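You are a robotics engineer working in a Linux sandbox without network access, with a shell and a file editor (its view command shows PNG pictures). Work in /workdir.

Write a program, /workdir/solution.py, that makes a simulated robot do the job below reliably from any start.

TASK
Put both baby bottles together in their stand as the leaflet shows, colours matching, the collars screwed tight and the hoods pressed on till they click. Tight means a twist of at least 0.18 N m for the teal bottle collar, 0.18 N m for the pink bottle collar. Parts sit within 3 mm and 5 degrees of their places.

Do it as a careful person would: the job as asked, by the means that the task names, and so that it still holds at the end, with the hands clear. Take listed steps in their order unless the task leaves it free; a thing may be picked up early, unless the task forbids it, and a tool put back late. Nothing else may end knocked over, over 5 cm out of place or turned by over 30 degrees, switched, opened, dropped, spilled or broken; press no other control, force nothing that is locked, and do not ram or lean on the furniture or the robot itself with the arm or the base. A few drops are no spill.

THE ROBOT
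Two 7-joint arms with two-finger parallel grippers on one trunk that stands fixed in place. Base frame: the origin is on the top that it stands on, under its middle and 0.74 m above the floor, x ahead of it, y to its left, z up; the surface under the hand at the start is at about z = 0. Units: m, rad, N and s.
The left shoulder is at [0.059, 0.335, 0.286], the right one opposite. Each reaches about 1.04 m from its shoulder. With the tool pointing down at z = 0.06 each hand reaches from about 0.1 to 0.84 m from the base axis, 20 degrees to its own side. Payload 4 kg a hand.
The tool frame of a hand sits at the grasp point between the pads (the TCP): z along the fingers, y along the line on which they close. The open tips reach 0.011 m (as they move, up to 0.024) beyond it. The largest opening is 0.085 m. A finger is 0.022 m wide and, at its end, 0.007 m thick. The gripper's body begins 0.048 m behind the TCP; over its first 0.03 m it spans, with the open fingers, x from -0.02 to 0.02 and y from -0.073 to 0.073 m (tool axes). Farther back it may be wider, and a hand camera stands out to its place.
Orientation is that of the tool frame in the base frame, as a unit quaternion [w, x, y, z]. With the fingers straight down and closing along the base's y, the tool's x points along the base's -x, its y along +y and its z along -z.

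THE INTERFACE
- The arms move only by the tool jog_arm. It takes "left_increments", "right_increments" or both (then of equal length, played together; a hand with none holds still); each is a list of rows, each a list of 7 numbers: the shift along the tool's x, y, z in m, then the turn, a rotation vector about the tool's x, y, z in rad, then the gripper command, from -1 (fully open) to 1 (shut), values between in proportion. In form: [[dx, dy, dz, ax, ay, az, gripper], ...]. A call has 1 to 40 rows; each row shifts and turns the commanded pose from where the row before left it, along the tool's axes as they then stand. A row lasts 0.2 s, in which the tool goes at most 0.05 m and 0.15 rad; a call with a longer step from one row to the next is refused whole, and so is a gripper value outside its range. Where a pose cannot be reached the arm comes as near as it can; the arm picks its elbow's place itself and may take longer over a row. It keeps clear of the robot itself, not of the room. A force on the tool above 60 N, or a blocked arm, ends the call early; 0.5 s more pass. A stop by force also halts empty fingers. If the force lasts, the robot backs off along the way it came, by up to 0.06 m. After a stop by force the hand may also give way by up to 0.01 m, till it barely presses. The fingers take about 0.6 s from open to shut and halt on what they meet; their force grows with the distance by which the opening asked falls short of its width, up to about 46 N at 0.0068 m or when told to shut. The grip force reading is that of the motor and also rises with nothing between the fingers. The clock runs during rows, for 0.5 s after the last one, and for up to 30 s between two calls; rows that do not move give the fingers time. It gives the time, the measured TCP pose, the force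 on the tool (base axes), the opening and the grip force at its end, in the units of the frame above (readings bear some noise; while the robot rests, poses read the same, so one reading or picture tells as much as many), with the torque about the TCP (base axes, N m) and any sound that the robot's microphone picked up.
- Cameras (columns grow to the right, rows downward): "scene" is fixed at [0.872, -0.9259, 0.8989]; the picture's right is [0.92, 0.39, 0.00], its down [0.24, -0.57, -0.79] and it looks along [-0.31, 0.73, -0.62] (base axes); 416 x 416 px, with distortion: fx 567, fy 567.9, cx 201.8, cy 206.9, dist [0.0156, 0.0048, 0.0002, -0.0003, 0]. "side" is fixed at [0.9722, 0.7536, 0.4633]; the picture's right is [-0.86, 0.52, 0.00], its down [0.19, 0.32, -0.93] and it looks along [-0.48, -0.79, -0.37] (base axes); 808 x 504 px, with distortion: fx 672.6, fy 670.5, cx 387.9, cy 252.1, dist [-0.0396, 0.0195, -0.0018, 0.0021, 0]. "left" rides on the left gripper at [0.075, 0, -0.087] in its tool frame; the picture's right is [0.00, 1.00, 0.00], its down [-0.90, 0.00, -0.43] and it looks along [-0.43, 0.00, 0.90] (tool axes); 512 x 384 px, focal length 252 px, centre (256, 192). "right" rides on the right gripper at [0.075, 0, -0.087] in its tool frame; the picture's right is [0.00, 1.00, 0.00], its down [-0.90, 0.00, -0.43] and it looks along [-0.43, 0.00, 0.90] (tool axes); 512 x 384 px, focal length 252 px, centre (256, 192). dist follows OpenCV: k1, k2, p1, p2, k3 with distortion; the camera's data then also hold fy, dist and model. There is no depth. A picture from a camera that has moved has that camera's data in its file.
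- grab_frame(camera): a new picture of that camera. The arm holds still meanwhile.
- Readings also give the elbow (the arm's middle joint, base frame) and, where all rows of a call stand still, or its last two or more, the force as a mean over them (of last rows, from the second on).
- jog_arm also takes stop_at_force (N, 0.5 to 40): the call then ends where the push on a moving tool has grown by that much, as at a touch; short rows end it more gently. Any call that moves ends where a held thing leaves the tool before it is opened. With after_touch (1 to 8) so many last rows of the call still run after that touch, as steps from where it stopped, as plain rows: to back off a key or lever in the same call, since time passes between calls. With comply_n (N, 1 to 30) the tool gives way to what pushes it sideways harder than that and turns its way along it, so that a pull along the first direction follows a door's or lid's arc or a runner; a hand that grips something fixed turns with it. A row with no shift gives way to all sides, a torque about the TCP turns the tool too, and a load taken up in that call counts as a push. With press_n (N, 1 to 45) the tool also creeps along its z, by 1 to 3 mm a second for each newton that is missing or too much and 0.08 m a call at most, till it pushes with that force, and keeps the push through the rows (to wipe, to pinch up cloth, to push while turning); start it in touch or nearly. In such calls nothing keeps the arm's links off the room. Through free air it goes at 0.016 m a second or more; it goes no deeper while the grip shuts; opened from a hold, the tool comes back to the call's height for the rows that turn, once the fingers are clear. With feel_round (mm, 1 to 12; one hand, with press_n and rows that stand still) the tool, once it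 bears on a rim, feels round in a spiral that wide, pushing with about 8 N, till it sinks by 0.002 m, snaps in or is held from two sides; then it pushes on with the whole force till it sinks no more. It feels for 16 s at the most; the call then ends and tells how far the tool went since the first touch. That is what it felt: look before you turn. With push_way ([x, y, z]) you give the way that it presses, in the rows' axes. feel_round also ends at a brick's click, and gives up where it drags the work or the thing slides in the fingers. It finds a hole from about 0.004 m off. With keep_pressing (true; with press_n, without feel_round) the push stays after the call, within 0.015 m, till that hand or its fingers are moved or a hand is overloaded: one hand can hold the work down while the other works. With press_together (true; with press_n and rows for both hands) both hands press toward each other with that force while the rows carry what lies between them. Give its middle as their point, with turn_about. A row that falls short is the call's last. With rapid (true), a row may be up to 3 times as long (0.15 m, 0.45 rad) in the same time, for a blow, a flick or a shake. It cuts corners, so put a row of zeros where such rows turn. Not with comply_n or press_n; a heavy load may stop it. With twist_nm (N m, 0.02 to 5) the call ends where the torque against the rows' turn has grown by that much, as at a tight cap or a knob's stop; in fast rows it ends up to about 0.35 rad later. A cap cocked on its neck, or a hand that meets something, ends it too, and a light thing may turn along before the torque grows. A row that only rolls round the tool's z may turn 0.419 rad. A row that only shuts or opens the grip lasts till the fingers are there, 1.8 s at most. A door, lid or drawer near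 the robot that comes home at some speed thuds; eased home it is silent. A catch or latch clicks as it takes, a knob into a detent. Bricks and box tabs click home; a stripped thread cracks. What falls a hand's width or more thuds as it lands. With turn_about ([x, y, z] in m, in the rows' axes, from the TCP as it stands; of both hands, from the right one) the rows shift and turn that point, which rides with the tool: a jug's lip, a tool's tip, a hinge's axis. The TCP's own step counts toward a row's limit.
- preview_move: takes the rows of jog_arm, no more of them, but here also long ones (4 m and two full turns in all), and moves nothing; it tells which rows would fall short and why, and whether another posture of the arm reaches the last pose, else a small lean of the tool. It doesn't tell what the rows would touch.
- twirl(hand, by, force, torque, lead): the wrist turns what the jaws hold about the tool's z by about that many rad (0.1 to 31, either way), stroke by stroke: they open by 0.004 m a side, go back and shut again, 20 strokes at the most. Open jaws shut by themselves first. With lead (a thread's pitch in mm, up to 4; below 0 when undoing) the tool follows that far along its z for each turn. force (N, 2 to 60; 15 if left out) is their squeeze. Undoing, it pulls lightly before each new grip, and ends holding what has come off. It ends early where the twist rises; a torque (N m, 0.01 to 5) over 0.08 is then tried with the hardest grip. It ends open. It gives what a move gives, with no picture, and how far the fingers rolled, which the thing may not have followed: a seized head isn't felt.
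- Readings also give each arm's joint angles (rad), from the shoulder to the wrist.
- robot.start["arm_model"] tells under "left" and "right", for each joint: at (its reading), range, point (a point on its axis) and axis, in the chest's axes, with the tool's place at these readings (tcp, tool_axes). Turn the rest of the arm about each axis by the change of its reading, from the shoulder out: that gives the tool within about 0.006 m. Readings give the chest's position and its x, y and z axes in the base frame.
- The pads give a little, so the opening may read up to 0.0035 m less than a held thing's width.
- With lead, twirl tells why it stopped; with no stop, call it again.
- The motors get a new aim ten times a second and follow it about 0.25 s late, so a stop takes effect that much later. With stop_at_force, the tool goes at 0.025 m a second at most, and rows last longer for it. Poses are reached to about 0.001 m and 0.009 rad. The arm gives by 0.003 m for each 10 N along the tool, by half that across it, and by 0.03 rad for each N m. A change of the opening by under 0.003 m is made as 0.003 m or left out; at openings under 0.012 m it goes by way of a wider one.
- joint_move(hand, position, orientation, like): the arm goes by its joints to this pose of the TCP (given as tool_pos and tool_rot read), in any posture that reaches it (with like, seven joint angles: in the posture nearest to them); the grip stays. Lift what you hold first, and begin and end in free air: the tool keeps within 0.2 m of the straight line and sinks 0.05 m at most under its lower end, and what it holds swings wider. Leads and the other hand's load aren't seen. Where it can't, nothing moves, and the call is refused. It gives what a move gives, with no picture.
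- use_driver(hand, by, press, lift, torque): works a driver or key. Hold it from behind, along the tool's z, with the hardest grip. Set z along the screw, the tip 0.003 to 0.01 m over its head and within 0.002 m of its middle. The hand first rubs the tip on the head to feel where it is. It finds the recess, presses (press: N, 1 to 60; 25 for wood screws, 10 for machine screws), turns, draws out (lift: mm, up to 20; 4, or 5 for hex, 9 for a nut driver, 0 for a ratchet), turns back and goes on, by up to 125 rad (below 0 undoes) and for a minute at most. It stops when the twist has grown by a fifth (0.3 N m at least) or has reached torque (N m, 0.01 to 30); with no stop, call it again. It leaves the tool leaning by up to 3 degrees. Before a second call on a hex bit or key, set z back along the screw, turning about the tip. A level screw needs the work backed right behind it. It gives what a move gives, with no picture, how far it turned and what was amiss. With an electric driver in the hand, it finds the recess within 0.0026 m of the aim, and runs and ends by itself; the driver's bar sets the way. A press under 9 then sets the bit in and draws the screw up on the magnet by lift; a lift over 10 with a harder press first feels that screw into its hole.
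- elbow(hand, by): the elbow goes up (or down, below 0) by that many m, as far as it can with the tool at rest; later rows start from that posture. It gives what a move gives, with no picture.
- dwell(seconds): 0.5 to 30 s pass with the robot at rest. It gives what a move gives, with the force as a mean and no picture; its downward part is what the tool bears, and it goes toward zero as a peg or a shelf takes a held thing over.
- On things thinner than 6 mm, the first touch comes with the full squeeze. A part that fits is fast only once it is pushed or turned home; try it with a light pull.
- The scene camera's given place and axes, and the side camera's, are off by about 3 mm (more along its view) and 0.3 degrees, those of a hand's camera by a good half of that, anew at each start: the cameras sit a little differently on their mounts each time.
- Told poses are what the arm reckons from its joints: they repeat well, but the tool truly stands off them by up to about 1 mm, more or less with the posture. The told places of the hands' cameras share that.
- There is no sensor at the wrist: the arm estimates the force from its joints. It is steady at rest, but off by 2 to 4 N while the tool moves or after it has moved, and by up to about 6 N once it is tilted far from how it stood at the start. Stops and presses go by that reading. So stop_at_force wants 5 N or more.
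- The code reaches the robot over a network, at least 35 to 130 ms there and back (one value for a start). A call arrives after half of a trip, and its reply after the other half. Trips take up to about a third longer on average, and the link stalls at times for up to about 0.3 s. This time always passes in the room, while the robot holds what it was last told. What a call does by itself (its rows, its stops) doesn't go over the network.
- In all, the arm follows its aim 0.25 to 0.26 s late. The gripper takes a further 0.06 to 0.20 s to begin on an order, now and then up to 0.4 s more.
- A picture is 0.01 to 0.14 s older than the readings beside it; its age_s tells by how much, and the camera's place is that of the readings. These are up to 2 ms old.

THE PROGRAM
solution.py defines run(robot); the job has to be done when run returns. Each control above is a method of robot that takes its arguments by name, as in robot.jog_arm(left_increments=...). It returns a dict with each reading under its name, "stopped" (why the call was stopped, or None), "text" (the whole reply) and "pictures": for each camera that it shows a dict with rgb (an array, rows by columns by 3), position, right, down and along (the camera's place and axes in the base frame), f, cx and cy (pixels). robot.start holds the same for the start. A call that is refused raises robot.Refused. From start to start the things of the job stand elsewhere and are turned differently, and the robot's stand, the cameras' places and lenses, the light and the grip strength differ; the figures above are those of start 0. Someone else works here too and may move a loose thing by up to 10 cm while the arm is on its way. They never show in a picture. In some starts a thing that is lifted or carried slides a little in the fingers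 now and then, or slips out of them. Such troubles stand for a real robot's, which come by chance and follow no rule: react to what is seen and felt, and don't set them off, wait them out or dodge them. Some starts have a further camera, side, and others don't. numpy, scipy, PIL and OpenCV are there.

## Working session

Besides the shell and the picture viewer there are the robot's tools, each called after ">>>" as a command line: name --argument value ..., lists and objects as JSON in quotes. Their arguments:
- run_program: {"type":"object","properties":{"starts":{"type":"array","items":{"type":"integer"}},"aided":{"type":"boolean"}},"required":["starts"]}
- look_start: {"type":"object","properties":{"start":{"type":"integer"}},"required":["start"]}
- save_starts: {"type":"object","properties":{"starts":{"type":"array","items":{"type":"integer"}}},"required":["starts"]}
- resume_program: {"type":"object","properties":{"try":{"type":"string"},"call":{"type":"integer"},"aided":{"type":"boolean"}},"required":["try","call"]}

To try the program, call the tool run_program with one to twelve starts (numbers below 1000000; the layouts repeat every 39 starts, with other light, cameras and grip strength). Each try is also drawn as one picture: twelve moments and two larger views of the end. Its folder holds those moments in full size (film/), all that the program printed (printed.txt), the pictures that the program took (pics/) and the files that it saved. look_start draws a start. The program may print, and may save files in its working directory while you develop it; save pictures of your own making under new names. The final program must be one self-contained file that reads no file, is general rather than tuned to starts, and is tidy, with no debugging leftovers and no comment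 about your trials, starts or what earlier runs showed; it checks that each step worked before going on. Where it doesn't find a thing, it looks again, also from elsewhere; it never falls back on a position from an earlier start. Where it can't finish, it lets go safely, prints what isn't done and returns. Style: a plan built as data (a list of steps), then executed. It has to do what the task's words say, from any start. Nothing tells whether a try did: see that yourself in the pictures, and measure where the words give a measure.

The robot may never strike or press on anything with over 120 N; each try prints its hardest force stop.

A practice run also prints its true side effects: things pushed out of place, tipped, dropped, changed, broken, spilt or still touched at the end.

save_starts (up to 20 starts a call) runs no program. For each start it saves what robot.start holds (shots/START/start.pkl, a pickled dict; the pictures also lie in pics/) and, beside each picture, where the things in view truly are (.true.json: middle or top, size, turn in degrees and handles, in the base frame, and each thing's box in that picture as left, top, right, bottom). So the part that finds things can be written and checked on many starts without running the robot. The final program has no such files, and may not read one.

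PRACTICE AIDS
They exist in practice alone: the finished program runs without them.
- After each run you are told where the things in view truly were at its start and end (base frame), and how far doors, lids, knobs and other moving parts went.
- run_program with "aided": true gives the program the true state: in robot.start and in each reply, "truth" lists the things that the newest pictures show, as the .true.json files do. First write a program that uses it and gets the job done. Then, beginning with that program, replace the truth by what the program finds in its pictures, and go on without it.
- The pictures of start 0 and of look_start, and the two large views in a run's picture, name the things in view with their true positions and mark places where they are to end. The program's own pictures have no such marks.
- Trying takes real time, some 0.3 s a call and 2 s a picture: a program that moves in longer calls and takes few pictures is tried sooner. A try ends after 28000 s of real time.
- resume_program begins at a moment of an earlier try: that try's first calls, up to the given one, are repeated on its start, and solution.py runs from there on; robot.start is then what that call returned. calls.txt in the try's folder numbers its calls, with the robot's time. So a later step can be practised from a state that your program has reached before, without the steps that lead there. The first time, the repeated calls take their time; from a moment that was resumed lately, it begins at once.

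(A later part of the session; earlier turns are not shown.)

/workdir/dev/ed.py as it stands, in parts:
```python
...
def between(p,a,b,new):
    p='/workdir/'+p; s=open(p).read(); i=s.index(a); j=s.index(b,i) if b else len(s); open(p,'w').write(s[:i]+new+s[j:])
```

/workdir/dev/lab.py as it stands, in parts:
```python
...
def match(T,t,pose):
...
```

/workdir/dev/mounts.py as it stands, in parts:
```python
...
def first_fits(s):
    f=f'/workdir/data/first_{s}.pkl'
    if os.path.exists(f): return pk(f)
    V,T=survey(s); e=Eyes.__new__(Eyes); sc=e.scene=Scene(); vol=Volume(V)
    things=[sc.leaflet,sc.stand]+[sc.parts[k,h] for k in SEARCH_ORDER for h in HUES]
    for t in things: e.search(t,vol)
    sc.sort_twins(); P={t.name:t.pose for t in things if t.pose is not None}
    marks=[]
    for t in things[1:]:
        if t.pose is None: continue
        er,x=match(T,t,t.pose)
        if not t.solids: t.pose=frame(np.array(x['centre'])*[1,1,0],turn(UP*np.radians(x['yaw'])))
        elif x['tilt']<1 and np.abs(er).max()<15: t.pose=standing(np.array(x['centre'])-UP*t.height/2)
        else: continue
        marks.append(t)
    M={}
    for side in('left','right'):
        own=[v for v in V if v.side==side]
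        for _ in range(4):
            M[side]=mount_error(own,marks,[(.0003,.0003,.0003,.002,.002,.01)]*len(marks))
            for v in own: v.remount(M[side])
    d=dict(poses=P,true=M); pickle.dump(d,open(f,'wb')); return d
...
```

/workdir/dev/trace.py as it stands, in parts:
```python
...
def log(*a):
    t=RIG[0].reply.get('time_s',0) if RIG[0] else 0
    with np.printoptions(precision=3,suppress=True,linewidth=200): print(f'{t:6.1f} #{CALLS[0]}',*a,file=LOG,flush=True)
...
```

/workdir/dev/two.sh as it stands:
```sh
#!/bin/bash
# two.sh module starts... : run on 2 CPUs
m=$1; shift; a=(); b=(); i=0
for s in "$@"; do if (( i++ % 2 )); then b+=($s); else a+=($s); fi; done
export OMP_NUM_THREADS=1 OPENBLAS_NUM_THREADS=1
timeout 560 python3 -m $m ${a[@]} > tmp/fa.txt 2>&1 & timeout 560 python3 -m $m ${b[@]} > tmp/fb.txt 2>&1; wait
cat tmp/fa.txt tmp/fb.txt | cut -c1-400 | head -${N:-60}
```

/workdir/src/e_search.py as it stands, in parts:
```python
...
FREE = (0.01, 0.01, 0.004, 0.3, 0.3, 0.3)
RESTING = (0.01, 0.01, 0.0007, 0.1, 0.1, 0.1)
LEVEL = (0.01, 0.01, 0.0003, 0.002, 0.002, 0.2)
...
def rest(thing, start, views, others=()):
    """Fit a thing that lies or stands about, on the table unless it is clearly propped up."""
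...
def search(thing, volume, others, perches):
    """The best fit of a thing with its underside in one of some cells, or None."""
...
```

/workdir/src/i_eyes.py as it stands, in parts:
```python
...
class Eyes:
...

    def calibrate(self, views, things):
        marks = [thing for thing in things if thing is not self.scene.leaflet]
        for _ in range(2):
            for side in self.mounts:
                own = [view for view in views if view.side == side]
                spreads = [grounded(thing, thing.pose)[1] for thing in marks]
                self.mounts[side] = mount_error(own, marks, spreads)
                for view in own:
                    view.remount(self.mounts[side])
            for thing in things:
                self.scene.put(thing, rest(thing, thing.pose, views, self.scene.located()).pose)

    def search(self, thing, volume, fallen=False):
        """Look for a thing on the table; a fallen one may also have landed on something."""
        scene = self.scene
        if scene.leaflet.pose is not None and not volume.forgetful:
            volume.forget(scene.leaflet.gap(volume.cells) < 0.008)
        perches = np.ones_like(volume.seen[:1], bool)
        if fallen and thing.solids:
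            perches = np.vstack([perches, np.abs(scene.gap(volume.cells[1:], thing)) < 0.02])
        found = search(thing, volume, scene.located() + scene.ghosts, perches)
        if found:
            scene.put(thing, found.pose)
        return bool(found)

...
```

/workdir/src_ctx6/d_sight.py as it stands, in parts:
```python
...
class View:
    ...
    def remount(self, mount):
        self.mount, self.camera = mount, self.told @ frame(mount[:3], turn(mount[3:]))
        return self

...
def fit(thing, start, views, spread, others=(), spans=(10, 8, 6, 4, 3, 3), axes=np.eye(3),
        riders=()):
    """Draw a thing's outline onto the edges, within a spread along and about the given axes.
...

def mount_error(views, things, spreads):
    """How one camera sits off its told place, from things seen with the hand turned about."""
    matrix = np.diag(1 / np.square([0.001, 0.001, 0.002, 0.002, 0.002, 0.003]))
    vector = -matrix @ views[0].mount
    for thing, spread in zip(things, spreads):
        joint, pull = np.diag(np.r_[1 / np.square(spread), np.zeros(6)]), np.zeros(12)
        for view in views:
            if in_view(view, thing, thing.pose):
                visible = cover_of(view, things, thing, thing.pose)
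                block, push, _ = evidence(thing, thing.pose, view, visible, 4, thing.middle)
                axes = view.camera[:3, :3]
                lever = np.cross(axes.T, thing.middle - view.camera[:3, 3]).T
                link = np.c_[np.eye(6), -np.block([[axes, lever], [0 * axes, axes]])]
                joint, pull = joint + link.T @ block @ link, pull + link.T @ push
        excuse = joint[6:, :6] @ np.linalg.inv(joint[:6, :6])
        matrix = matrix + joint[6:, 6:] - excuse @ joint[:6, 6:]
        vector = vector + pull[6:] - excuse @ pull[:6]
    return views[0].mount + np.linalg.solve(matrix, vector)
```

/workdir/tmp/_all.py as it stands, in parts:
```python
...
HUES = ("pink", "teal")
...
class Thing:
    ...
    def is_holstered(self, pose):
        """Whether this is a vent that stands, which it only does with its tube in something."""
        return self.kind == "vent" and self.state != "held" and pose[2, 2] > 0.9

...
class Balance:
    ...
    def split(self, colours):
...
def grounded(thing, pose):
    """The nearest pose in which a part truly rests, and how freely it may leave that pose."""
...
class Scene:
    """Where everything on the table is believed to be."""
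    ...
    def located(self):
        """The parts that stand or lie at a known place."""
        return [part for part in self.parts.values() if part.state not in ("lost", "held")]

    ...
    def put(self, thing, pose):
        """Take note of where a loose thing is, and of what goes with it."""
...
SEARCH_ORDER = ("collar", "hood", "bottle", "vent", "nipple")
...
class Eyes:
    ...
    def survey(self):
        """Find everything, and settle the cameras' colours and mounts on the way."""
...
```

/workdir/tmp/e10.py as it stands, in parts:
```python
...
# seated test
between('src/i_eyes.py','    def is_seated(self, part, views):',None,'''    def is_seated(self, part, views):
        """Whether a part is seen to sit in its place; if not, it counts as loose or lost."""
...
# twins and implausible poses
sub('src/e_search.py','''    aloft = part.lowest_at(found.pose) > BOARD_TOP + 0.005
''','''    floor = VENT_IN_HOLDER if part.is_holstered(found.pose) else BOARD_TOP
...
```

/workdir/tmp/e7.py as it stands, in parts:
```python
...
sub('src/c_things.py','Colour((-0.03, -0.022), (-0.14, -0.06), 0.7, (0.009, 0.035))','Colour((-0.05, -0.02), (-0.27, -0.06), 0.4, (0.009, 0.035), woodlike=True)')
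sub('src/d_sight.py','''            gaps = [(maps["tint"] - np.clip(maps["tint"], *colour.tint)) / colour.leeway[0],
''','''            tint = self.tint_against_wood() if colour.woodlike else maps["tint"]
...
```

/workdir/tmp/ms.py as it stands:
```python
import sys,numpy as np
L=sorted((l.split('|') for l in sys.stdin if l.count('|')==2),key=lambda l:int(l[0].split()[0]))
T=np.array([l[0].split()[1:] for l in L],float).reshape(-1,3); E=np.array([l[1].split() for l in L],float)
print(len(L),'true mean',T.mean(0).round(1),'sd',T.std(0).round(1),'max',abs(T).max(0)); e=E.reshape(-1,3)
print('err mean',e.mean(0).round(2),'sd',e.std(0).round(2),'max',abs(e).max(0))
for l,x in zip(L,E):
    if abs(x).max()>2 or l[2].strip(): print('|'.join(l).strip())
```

```bash
cd /workdir && python3 - <<'E'
from dev.ed import *
between('src/i_eyes.py','    def calibrate(self, views, things):','    def search(self, thing','''    def calibrate(self, views, things):
        """Settle the cameras' mounts; only the stand and the vents are of a known height."""
        scene = self.scene
        marks = [thing for thing in things if thing is not scene.leaflet]
        spreads = [LEVEL if thing is scene.stand or thing.is_holstered(thing.pose) else AFLOAT
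                   for thing in marks]
        for span in (6, 4, 4):
            for side in self.mounts:
                own = [view for view in views if view.side == side]
                self.mounts[side] = mount_error(own, marks, spreads, span)
                for view in own:
                    view.remount(self.mounts[side])
            for thing, spread in zip(marks, spreads):
                thing.pose = fit(thing, thing.pose, views, spread, marks, spans=(6, 4, 3)).pose
        for thing in things:
            scene.put(thing, rest(thing, thing.pose, views, scene.located()).pose)

''')
sub('src/e_search.py','RESTING = (','AFLOAT = (0.01, 0.01, 0.01, 0.1, 0.1, 0.1)\nRESTING = (')
sub('src/d_sight.py','def mount_error(views, things, spreads):','def mount_error(views, things, spreads, span):')
sub('src/d_sight.py','visible, 4, thing.middle)','visible, span, thing.middle)')
sub('src/d_sight.py','[0.001, 0.001, 0.002, 0.002, 0.002, 0.003]','[0.001, 0.001, 0.003, 0.002, 0.002, 0.003]')
sub('dev/mounts.py','*len(marks))','*len(marks),4)')
E
time N=200 dev/two.sh dev.mounts $(cat tmp/allS.txt) | python3 tmp/ms.py
```

```text
82 true mean [-0.   0.3 -0.4] sd [0.9 1.1 2.4] max [3.  3.3 7.1]
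err mean [-0.   -0.1   0.23] sd [0.23 0.33 0.96] max [2.1 1.6 4. ]
3 0.5 -0.0 -4.1 -3.0 1.9 -1.3 | -0.5 0.8 0.6 2.1 -1.6 -0.3 |
8 -0.6 -0.9 -0.0 -0.7 -0.0 -2.3 | 0.4 0.9 0.5 0.1 -0.7 0.3 | teal_hood
15 0.3 -1.0 -0.4 -0.2 1.9 -2.1 | -0.0 -0.3 0.6 0.0 -0.5 2.5 |
18 1.1 -0.2 -1.0 -0.2 1.4 -1.2 | -0.0 -0.0 -0.4 -0.0 -0.1 -0.0 | pink_nipple
25 -0.7 1.2 -1.2 0.8 -0.2 -4.2 | -0.2 -0.3 0.5 -0.0 -0.1 0.3 | teal_collar
29 0.9 -0.3 6.0 1.0 0.8 -1.8 | -0.2 0.5 -2.2 0.2 0.3 -1.4 |
31 0.4 -0.6 2.6 0.4 -0.8 -7.1 | 0.0 -0.2 0.5 -0.6 -0.9 3.1 |
1006 0.5 1.4 -4.4 -0.6 1.4 -2.9 | 0.3 -0.8 3.0 0.1 -1.3 4.0 | teal_collar,teal_bottle,teal_vent,pink_nipple
1011 0.5 0.6 0.8 0.7 -0.0 -5.3 | -0.1 -0.4 1.0 -0.2 -0.6 2.3 |
1012 0.3 -0.2 -0.8 2.1 3.3 -1.3 | -0.1 0.3 -1.5 0.1 -0.3 0.5 | teal_collar,pink_hood
1032 1.2 0.3 -0.3 0.8 3.1 -6.4 | -0.2 -0.3 0.8 -0.2 -1.3 3.2 | teal_collar,teal_bottle,pink_nipple
1046 -1.0 -1.3 2.3 -0.6 1.2 0.7 | 0.1 0.3 -0.6 0.3 0.3 -0.4 | teal_hood
real	1m24.439s
user	2m38.795s
sys	0m1.002s
```

```bash
cd /workdir && cat > tmp/m2.py <<'E'
from dev.mounts import *
import _all as A
for s in map(int,sys.argv[1:]):
    d=first_fits(s); V,T=survey(s); sc=Scene()
    things=[t for t in [sc.stand]+[sc.parts[k,h] for k in SEARCH_ORDER for h in HUES] if t.name in d['poses']]
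    for t in things: sc.put(t,d['poses'][t.name])
    print(s,'first dz',{t.name[0]+t.kind[:3]:round(match(T,t,t.pose)[0][2]) for t in things[1:]})
    anchors=[t for t in things if t is sc.stand or t.is_holstered(t.pose)]
    for it in range(6):
        for t in anchors: t.pose=grounded(t,t.pose)[0]
        sp=[LEVEL if t in anchors else AFLOAT for t in things]; M={}
        for side in('left','right'):
            own=[v for v in V if v.side==side]; M[side]=mount_error(own,things,sp,6 if it<1 else 4)
            for v in own: v.remount(M[side])
        for t,q in zip(things,sp): t.pose=fit(t,t.pose,V,q,things,spans=(6,4,3)).pose
        if it in(0,2,5): print('  ',it,*[at(M[k]-d['true'][k]).round(1) for k in M])
    print('   free z of anchors',[round(float((fit(t,t.pose,V,AFLOAT,things,spans=(6,4,3)).pose-grounded(t,t.pose)[0])[2,3]*1e3),1) for t in anchors])
    for v in V: v.remount(d['true'][v.side])
    print('   with true mount  ',[round(float((fit(t,t.pose,V,AFLOAT,things,spans=(6,4,3)).pose-grounded(t,t.pose)[0])[2,3]*1e3),1) for t in anchors],'parts',[round(float(match(T,t,fit(t,t.pose,V,AFLOAT,things).pose)[0][2]),1) for t in things if t not in anchors])
E
dev/two.sh tmp.m2 1006 1032 31 29 15 1011
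```

```text
1006 first dz {'pcol': -2, 'tcol': -9, 'phoo': 0, 'thoo': -1, 'pbot': 0, 'tbot': -9, 'pven': -1, 'tven': -6, 'pnip': 0, 'tnip': -2}
   0 [ 0.2 -0.2  1.4] [ 0.2 -0.4  1.8]
   2 [ 0.3 -0.2  1.5] [ 0.1 -0.5  1.9]
   5 [ 0.3 -0.2  1.5] [ 0.1 -0.5  1.9]
   free z of anchors [-1.5, -0.8, -2.4]
   with true mount   [0.1, -0.4, -0.3] parts [-1.7, -1.4, -0.2, 1.0, -0.6, -1.7, -1.2, -1.3]
31 first dz {'pcol': -2, 'tcol': 1, 'phoo': 0, 'thoo': 1, 'pbot': 0, 'tbot': 0, 'pven': 0, 'tven': -1, 'pnip': 0, 'tnip': 0}
   0 [ 0.1 -0.2  0.6] [-0.4 -0.3  3.2]
   2 [ 0.  -0.2  0.6] [-0.6 -0.8  2.8]
   5 [ 0.  -0.2  0.6] [-0.6 -0.7  2.7]
   free z of anchors [-0.4, -0.7, -1.3]
   with true mount   [1.4, 0.1, -0.4] parts [-0.0, -1.3, 0.6, 2.0, 0.5, -0.5, -0.1, -0.5]
15 first dz {'pcol': -1, 'tcol': -1, 'phoo': 0, 'thoo': 0, 'pbot': 0, 'tbot': -9, 'pven': 0, 'tven': -1, 'pnip': 0, 'tnip': -9}
   0 [-0.1 -0.1  0.2] [ 0.1 -0.1  1.5]
   2 [-0.1 -0.1  0.3] [ 0.  -0.2  1.6]
   5 [-0.1 -0.1  0.3] [ 0.  -0.2  1.6]
   free z of anchors [-0.8, -0.9, -1.6]
   with true mount   [0.0, -0.7, -0.9] parts [-1.8, -0.5, 1.7, -0.4, -1.3, -0.3, 0.4, 1.7]
1032 first dz {'pcol': -9, 'tcol': -10, 'phoo': -9, 'thoo': -9, 'pbot': -8, 'tbot': -9, 'pven': -1, 'tven': -9, 'pnip': 6, 'tnip': -9}
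   0 [-0.2 -0.2  0.2] [-0.2 -0.4  1. ]
   2 [-0.2 -0.1  0.4] [-0.3 -0.2  0.8]
   5 [-0.2 -0.1  0.4] [-0.3 -0.2  0.8]
   free z of anchors [-0.3, 0.1, -2.0]
   with true mount   [0.3, 0.2, -1.4] parts [-1.7, -4.0, 0.0, 0.8, -0.6, -1.8, 4.3, -0.5]
29 first dz {'pcol': 0, 'tcol': -1, 'phoo': 0, 'thoo': -1, 'pbot': 0, 'tbot': 0, 'pven': 0, 'tven': -1, 'pnip': 0, 'tnip': -1}
   0 [-0.3  0.3 -2.2] [ 0.1 -0.2 -0.3]
   2 [-0.2  0.1 -1.4] [ 0.2 -0.2 -0.3]
   5 [-0.2  0.1 -1.3] [ 0.2 -0.2 -0.3]
   free z of anchors [2.2, 0.0, -1.5]
   with true mount   [1.4, -0.4, -0.9] parts [0.5, -3.3, 1.7, 0.2, 0.7, -2.0, 0.9, 1.9]
1011 first dz {'pcol': -1, 'tcol': -1, 'phoo': 0, 'thoo': 0, 'pbot': 0, 'tbot': 0, 'pven': -1, 'tven': 0, 'pnip': 0, 'tnip': 0}
   0 [-0.1 -0.3  0.5] [-0.2 -0.3  1.8]
   2 [-0.1 -0.3  0.7] [-0.2 -0.4  1.8]
   5 [-0.1 -0.3  0.7] [-0.2 -0.4  1.8]
   free z of anchors [-0.6, -0.5, -0.9]
   with true mount   [0.5, 0.1, 0.3] parts [-1.9, -2.1, 0.8, 0.4, -1.5, -0.1, 0.0, -1.9]
```

```bash
cd /workdir && python3 - <<'E'
from dev.ed import *
between('src/i_eyes.py','    def calibrate(self, views, things):','    def search(self, thing','''    def calibrate(self, views, things):
        """Settle the cameras' mounts; only the stand and the vents are at a known height."""
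        scene = self.scene
        marks = [thing for thing in things if thing is not scene.leaflet]
        anchors = [scene.stand] + [mark for mark in marks if mark.is_holstered(mark.pose)]
        spreads = [LEVEL if mark in anchors else AFLOAT for mark in marks]
        for span in (6, 4, 4):
            for anchor in anchors:
                anchor.pose, _ = grounded(anchor, anchor.pose)
            for side in self.mounts:
                own = [view for view in views if view.side == side]
                self.mounts[side] = mount_error(own, marks, spreads, span)
                for view in own:
                    view.remount(self.mounts[side])
            for mark, spread in zip(marks, spreads):
                mark.pose = fit(mark, mark.pose, views, spread, marks, spans=(6, 4, 3)).pose
        for thing in things:
            scene.put(thing, rest(thing, thing.pose, views, scene.located()).pose)

''')
E
N=200 dev/two.sh dev.mounts $(cat tmp/allS.txt) | python3 tmp/ms.py
cat > dev/margins.py <<'E'
import glob,re,sys,numpy as np
G={};S={};K={};ST=[]
for p in sorted(sum([glob.glob(f'/workdir/runs/{q}*/log.txt') for q in sys.argv[1:]],[])):
    L=open(p).read().splitlines(); tag=p[14:17]+'.'+p.split('start')[1][:-8]; cur=None
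    for i,l in enumerate(L):
        m=re.search(r'(SET_IN|SCREW_TIGHT|PRESS_ON) \w+ (\w+)',l)
        if m: cur=m[2]
        m=re.search(r'#(\d+)   confirm \w+ (\w+) \d err (\S+) (\S+) (\S+) tilt (\d+)/(\d+) \S+ (\S+)',l)
        if m and i+1<len(L) and 'feel short' in L[i+1]:
            x,y,z,a,b,s=map(float,m.groups()[2:]); G.setdefault(m[2],[]).append((np.hypot(x,y),abs(z),abs(a-b),-s,tag+'#'+m[1]))
        m=re.search(r'#(\d+)   confirm stand \d err (\S+) (\S+) .* (\S+) (\S+)$',l)
        if m: ST.append((np.hypot(float(m[2]),float(m[3])),-min(float(m[4]),float(m[5])),tag+'#'+m[1]))
        m=re.search(r'#(\d+)   stack \[.*\] (\S+) err (\S+) (\S+)',l)
        if m: K.setdefault(cur,[]).append((np.hypot(float(m[3]),float(m[4])),-float(m[2]),tag+'#'+m[1]))
        m=re.search(r'#(\d+)   seat True (\S+) (\S+) \d+ .*off \[(.*)\]',l)
        if m: o=np.array(m[4].split(),float); S.setdefault(cur,[]).append((np.hypot(*o[:2]),abs(o[2]),-float(m[2]),tag+'#'+m[1]))
def show(name,L,cols):
    print(name,len(L),' | '.join(f'{c} med {abs(np.median([l[j] for l in L])):.2f} worst '+','.join(f'{abs(l[j]):.2g}' for l in sorted(L,key=lambda l:-l[j])[:3])+' '+max(L,key=lambda l:l[j])[-1] for j,c in enumerate(cols)))
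for k,L in G.items(): show('grasp '+k,L,['xy','z','tilt','sup'])
for k,L in K.items(): show('stack '+k,L,['xy','sup'])
for k,L in S.items(): show('seat '+k,L,['xy','z','sup'])
show('stand',ST,['xy','sup'])
E
python3 dev/margins.py 026 027 029
```

```text
82 true mean [-0.   0.3 -0.4] sd [0.9 1.1 2.4] max [3.  3.3 7.1]
err mean [-0.   -0.15  0.37] sd [0.24 0.25 0.66] max [2.2 1.7 2.8]
3 0.5 -0.0 -4.1 -3.0 1.9 -1.3 | -0.5 0.7 0.8 2.2 -1.7 -0.0 |
8 -0.6 -0.9 -0.0 -0.7 -0.0 -2.3 | 0.4 0.9 0.4 0.1 -0.7 0.2 | teal_hood
18 1.1 -0.2 -1.0 -0.2 1.4 -1.2 | -0.0 -0.1 -0.1 -0.0 -0.3 0.3 | pink_nipple
25 -0.7 1.2 -1.2 0.8 -0.2 -4.2 | -0.2 -0.3 0.5 -0.0 -0.2 0.4 | teal_collar
31 0.4 -0.6 2.6 0.4 -0.8 -7.1 | 0.0 -0.2 0.6 -0.6 -0.8 2.8 |
1012 0.3 -0.2 -0.8 2.1 3.3 -1.3 | -0.1 0.2 -1.4 0.1 -0.4 0.8 | teal_collar
1032 1.2 0.3 -0.3 0.8 3.1 -6.4 | -0.2 -0.1 0.4 -0.3 -0.2 0.8 | pink_nipple
1046 -1.0 -1.3 2.3 -0.6 1.2 0.7 | 0.1 0.1 -0.0 0.3 0.0 0.2 | teal_hood
grasp bottle 65 xy med 1.40 worst 2.8,2.5,2.4 029.1029#72 | z med 0.20 worst 6.7,6.6,6.6 029.1032#136 | tilt med 0.00 worst 2,1,1 026.1036#22 | sup med 0.71 worst 0.49,0.51,0.51 026.1043#48
grasp vent 56 xy med 1.13 worst 2.7,2.4,2.2 027.1016#97 | z med 0.50 worst 3.5,0.7,0.7 029.1032#345 | tilt med 0.00 worst 0,0,0 026.1018#82 | sup med 0.98 worst 0.96,0.96,0.96 026.1025#98
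grasp nipple 58 xy med 1.12 worst 2.3,2.2,2.2 029.1037#135 | z med 0.10 worst 8,1.4,0.9 029.1032#405 | tilt med 0.00 worst 5,2,2 029.1028#136 | sup med 0.82 worst 0.32,0.48,0.56 029.1037#135
grasp collar 59 xy med 1.08 worst 2.5,2,2 029.1034#173 | z med 0.50 worst 1.4,1.2,1.2 029.1029#269 | tilt med 0.00 worst 3,2,1 026.1046#280 | sup med 0.90 worst 0.45,0.76,0.77 026.1046#280
grasp hood 58 xy med 1.02 worst 3.1,2.5,2.3 029.1034#354 | z med 0.10 worst 2,1.9,1.3 029.1037#325 | tilt med 0.00 worst 1,1,1 026.1018#407 | sup med 0.74 worst 0.35,0.47,0.55 026.1018#407
stack vent 55 xy med 1.00 worst 2.3,2.2,1.9 027.1022#107 | sup med 0.75 worst 0.53,0.57,0.57 029.1032#353
stack nipple 57 xy med 0.92 worst 2,1.5,1.4 029.1034#156 | sup med 0.79 worst 0.44,0.52,0.61 029.1034#156
stack collar 111 xy med 1.08 worst 3.3,3.2,2.6 027.1016#197 | sup med 0.66 worst 0.39,0.46,0.51 029.1032#504
stack hood 110 xy med 1.14 worst 3.7,2.5,2.5 029.1034#398 | sup med 0.61 worst 0.31,0.38,0.4 026.1025#372
seat bottle 55 xy med 0.89 worst 2.4,1.9,1.7 026.1046#53 | z med 0.50 worst 2.6,2.3,2.1 027.1021#41 | sup med 0.77 worst 0.6,0.66,0.68 026.1043#41
seat vent 56 xy med 1.14 worst 2.3,2.2,2 026.1042#116 | z med 0.70 worst 2.1,2,1.8 029.1032#363 | sup med 0.94 worst 0.82,0.88,0.89 029.1029#105
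seat nipple 57 xy med 1.43 worst 2.7,2.6,2.5 026.1036#180 | z med 0.90 worst 3.5,2.1,2 029.1032#439 | sup med 0.87 worst 0.78,0.78,0.81 029.1037#180
seat collar 59 xy med 1.00 worst 5.4,2.2,1.9 027.1017#289 | z med 0.60 worst 2.7,2.5,1.9 029.1034#304 | sup med 0.91 worst 0.8,0.8,0.83 026.1046#297
seat hood 55 xy med 0.99 worst 2,1.6,1.5 026.1018#425 | z med 1.20 worst 2.9,2.6,2.6 029.1037#343 | sup med 0.76 worst 0.51,0.52,0.54 029.1039#363
stand 505 xy med 1.20 worst 3.5,3.3,3.1 029.1032#55 | sup med 0.97 worst 0.4,0.41,0.47 027.1020#80
```

```bash
cd /workdir && ls && wc -l src/*.py && cat src/i_eyes.py
```

```text
build.py
colstat.py
data
dev
exp1.py
exp2.py
exp3.py
exp4.py
exp5.py
exp6.py
exp7.py
lib0.py
mont.py
pics
runs
shots
solution.py
src
src_ctx3
src_ctx4
src_ctx5
src_ctx6
start0
t1.py
tmp
tools.py
    93 src/a_geometry.py
    51 src/b_gripper.py
   222 src/c_things.py
   288 src/d_sight.py
   169 src/e_search.py
   247 src/f_arm.py
   100 src/g_scene.py
   411 src/h_planner.py
   243 src/i_eyes.py
   361 src/j_job.py
  2185 total
# ---------------------------------------------------------------- looking

# Stations of the survey: how far ahead, how far to the arm's own side, and the tool's yaw.
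SURVEYS = (
    ((0.42, 0.24, 0.0), (0.60, 0.24, 0.0), (0.55, 0.24, 1.6), (0.54, 0.24, 3.1), (0.36, 0.24, 3.1)),
    ((0.30, 0.36, 3.1), (0.45, 0.42, 4.2), (0.62, 0.36, 3.1), (0.62, 0.18, 1.6), (0.36, 0.18, 1.6)),
)
SURVEY_HEIGHT = 0.33
CLOSE = 0.2
SEARCH_ORDER = ("collar", "hood", "bottle", "vent", "nipple")
HELD_FAST = (0.0005, 0.0005, 0.0005, 0.005, 0.005, 0.005)
HELD_LOOSELY = (0.005, 0.0006, 0.006, 0.03, 0.2, 0.03)
# Ways in which a held part may have moved: down its axis, across the pads, and turned.
SLIDES = list(product((0, 0.008, 0.016, 0.026, 0.038), (0, 0.007, -0.007), (0, 0.3, -0.3)))
IN_PLACE = (0.003, 0.003, 0.001, 0.01, 0.01, 0.01)
IN_STAND = (0.002, 0.002, 0.0005, 0.02, 0.02, 0.02)


class Eyes:
    """The hand cameras, and what they tell about the scene."""

    def __init__(self, rig, scene, planner):
        self.rig, self.scene, self.planner = rig, scene, planner
        self.mounts, self.balances = {arm.side: np.zeros(6) for arm in rig.arms}, {}

    def photograph(self, arm):
        picture = self.rig.robot.grab_frame(camera=arm.side)["pictures"][arm.side]
        view = View(picture, arm.side, arm.pose, arm.width).remount(self.mounts[arm.side])
        return view.develop(self.balances[arm.side]) if self.balances else view

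    def look(self, arm):
        """A new view of the table, with any part in the fingers masked out."""
        view = self.photograph(arm)
        if arm.load:
            view.hide(arm.load.solids, arm.load.pose)
        return view

    def inspect_load(self, arm, point):
        """Measure a held part with both cameras; returns their views of what is round a point."""
        part, watcher = arm.load, self.rig.other(arm)
        hand = finger_slabs(arm.width) + wrist_slabs()
        path, sidelong = self.planner.vantage(watcher, (part.middle + point) / 2), []
        if path:
            watcher.move(path)
            sidelong.append(self.photograph(watcher))
        for view in sidelong:
            side = carry(inverse(arm.pose), view.camera[:3, 3])[1]
            view.hide([slab for slab in hand if slab[:, 1].mean() * side > -1e-6], arm.pose)
        views = sidelong + [self.photograph(arm)]
        if part.kind != "nipple":  # too faint to measure here, and it centres itself on the vent
            self.measure_load(arm, views)
        for view in sidelong:
            view.hide(hand, arm.pose)
        for view in views:
            view.hide(part.solids, part.pose)
        return views

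    @staticmethod
    def measure_load(arm, views):
        """Notice whether a held part gives to the pads, and whether it has slid between them."""
        part, tool, axes = arm.load, arm.pose, arm.pose[:3, :3]

        def as_held(factor):
            part.squash(factor)
            return fit(part, part.pose, views, HELD_FAST, spans=(4, 3, 3), axes=axes).support

        narrowest = min(arm.width / arm.girth, 1.0) if part.kind in SOFT_KINDS else 1.0
        unmoved = as_held(max((1.0, narrowest), key=as_held))
        best = Fit(part.pose, 0, 0)
        for down, across, angle in SLIDES:
            if best.support < 0.75 and down < 0.6 * part.height:
                start = frame((across, 0, 0), turn((0, angle, 0))) @ arm.seat @ frame(-UP * down)
                found = fit(part, tool @ start, views, HELD_LOOSELY, axes=axes)
                best = max(best, found, key=lambda found: found.support)
        ends = np.array([UP * 0.0, UP * part.height])
        moved = np.linalg.norm(carry(best.pose, ends) - carry(part.pose, ends), axis=1).max()
        if moved > 0.003 and best.support > max(unmoved + 0.15, 0.35):
            part.pose, arm.seat = best.pose, inverse(tool) @ best.pose

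    def circle(self, point, distance=CLOSE):
        """Views of a point from four sides."""
        arm = self.planner.engage(self.rig.arms_for(point)[0])
        return [view for yaw in easy_yaw(arm, point) + np.array([-0.8, 0.8])
                for view in self.look_round(arm, point, yaw, distance)]

    def look_round(self, arm, point, yaw, distance=CLOSE):
        """Views of a point from both sides, the nearer side first."""
        across = tool_pose(point, yaw)[:3, 1] @ (point - arm.pose[:3, 3])
        views = []
        for side in (1, -1) if across > 0 else (-1, 1):
            arm.move(self.planner.viewpoint(arm, point, yaw, side, distance))
            views.append(self.look(arm))
        return views

    def sweep(self, stations):
        """Views of the whole table, taken with both arms."""
        views = []
        for ahead, aside, yaw in stations:
            paths = {}
            for arm in self.rig.arms:
                goals = [tool_pose((ahead, aside * arm.outward, SURVEY_HEIGHT + rise),
                                   (yaw + turned) * arm.outward)
                         for turned, rise in product((0, 0.5, -0.5, 1.5, -1.5), (0, 0.08))]
                paths[arm] = self.planner.reach_any(arm, goals, "survey the table")
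            self.rig.move(paths)
            views += [self.look(arm) for arm in self.rig.arms]
        return views

    def survey(self):
        """Find everything, and settle the cameras' colours and mounts on the way."""
        scene, views = self.scene, []
        things = [scene.leaflet, scene.stand] + [scene.parts[kind, hue]
                                                 for kind in SEARCH_ORDER for hue in HUES]
        for stations in SURVEYS:
            views += self.sweep(stations)
            for side in self.mounts:
                own = [view for view in views if view.side == side]
                self.balances[side] = Balance(own)
                for view in own:
                    view.develop(self.balances[side])
            volume = Volume(views)
            for thing in things:
                if thing.pose is None:
                    self.search(thing, volume)
            if all(thing.pose is not None for thing in things):
                break
        if scene.leaflet.pose is None or scene.stand.pose is None:
            raise Setback("the leaflet or the stand is nowhere to be seen")
        scene.holders.clear()
        scene.sort_twins()
        self.calibrate(views, [thing for thing in things if thing.pose is not None])
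        scene.map_clutter(views)

    def calibrate(self, views, things):
        """Settle the cameras' mounts; only the stand and the vents are at a known height."""
        scene = self.scene
        marks = [thing for thing in things if thing is not scene.leaflet]
        anchors = [scene.stand] + [mark for mark in marks if mark.is_holstered(mark.pose)]
        spreads = [LEVEL if mark in anchors else AFLOAT for mark in marks]
        for span in (6, 4, 4):
            for anchor in anchors:
                anchor.pose, _ = grounded(anchor, anchor.pose)
            for side in self.mounts:
                own = [view for view in views if view.side == side]
                self.mounts[side] = mount_error(own, marks, spreads, span)
                for view in own:
                    view.remount(self.mounts[side])
            for mark, spread in zip(marks, spreads):
                mark.pose = fit(mark, mark.pose, views, spread, marks, spans=(6, 4, 3)).pose
        for thing in things:
            scene.put(thing, rest(thing, thing.pose, views, scene.located()).pose)

    def search(self, thing, volume, fallen=False):
        """Look for a thing on the table; a fallen one may also have landed on something."""
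        scene = self.scene
        if scene.leaflet.pose is not None and not volume.forgetful:
            volume.forget(scene.leaflet.gap(volume.cells) < 0.008)
        perches = np.ones_like(volume.seen[:1], bool)
        if fallen and thing.solids:
            perches = np.vstack([perches, np.abs(scene.gap(volume.cells[1:], thing)) < 0.02])
        found = search(thing, volume, scene.located() + scene.ghosts, perches)
        if found:
            scene.put(thing, found.pose)
        return bool(found)

    def find(self, thing, spot):
        """Look for a lost thing round the spot where it last was, then all over the table."""
        views = self.circle(spot * [1, 1, 0] + UP * 0.06, 0.27)
        if thing.solids and self.is_seated(thing, views):
            return
        nearby = Volume(views, spot[:2] - 0.22, spot[:2] + 0.22, 0.17)
        for gone in self.review(views):
            self.search(gone, nearby, fallen=True)
        self.scene.ghosts.clear()
        if self.track_down(thing, nearby):
            return
        for stations in SURVEYS:
            views = views + self.sweep(stations)
            if self.track_down(thing, Volume(views, top=0.17)):
                return
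        raise Setback(f"the {thing.name} is nowhere to be seen")

    def track_down(self, thing, volume):
        """Take a close look at the likeliest places of a thing, till it is at one of them."""
        for _ in range(3):
            if thing.state == "loose" or self.search(thing, volume, fallen=True):
                found = refit(thing, thing.pose, self.circle(thing.middle), self.scene.located())
                twin = any(thing.is_mistaken_for(part, found.pose) for part in self.scene.located())
                if found.support > 0.45 and not twin:
                    self.scene.put(thing, found.pose)
                    return True
                self.scene.ghosts.append(replace(thing))
                thing.state = "lost"
        return False

    def review(self, views):
        """Fit anew the loose parts that most of some views show; returns those that have gone."""
        gone = []
        for part in self.scene.located():
            if part.state == "loose" and sum(in_view(view, part, part.pose) for view in views) > 2:
                found = rest(part, part.pose, views, self.scene.located())
                if found.support < 0.3:
                    part.state = "lost"
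                    gone.append(part)
                else:
                    self.scene.put(part, found.pose)
        return gone

    def confirm(self, thing, views):
        """Fit a loose thing anew; it counts as lost unless the newest view shows it there."""
        others = self.scene.located()
        found = refit(thing, thing.pose, views, others)
        newest = fit(thing, found.pose, views[-1:], RESTING, others, spans=(3,))
        if min(found.support, newest.support) < 0.3:
            thing.state = "lost"
            raise Setback(f"the {thing.name} isn't where it was")
        self.scene.put(thing, found.pose)

    def sight_stack(self, hue, views):
        """Where the top of a stack, or its empty hole, is: as an offset from its due place."""
        scene = self.scene
        self.confirm(scene.stand, views)
        stack = scene.stack(hue)
        if not stack:
            return np.zeros(3)
        found = fit(stack[0], stack[0].pose, views, IN_STAND, scene.located(), riders=stack[1:])
        top = stack[-1].middle
        return (carry(found.pose @ inverse(stack[0].pose), top) - top) * [1, 1, 0]

    def is_seated(self, part, views):
        """Whether a part is seen to sit in its place; if not, it counts as loose or lost."""
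        place, last = self.scene.place_of(part), part.pose
        part.pose, part.state = place, "seated"
        snug, free = (fit(part, place, views, spread, self.scene.located())
                      for spread in (IN_PLACE, FREE))
        found = free if free.support > snug.support + 0.12 else snug
        x, y, z = part.middle_at(found.pose) - part.middle
        askew = np.hypot(x, y) > 0.007 or abs(z) > 0.0045 or found.pose[2, 2] < np.cos(0.17)
        if found.support < (0.6 if askew else 0.3) or found.points < 25:
            part.pose, part.state = last, "lost"
        elif askew:
            self.scene.put(part, found.pose)
        return part.state == "seated"
```

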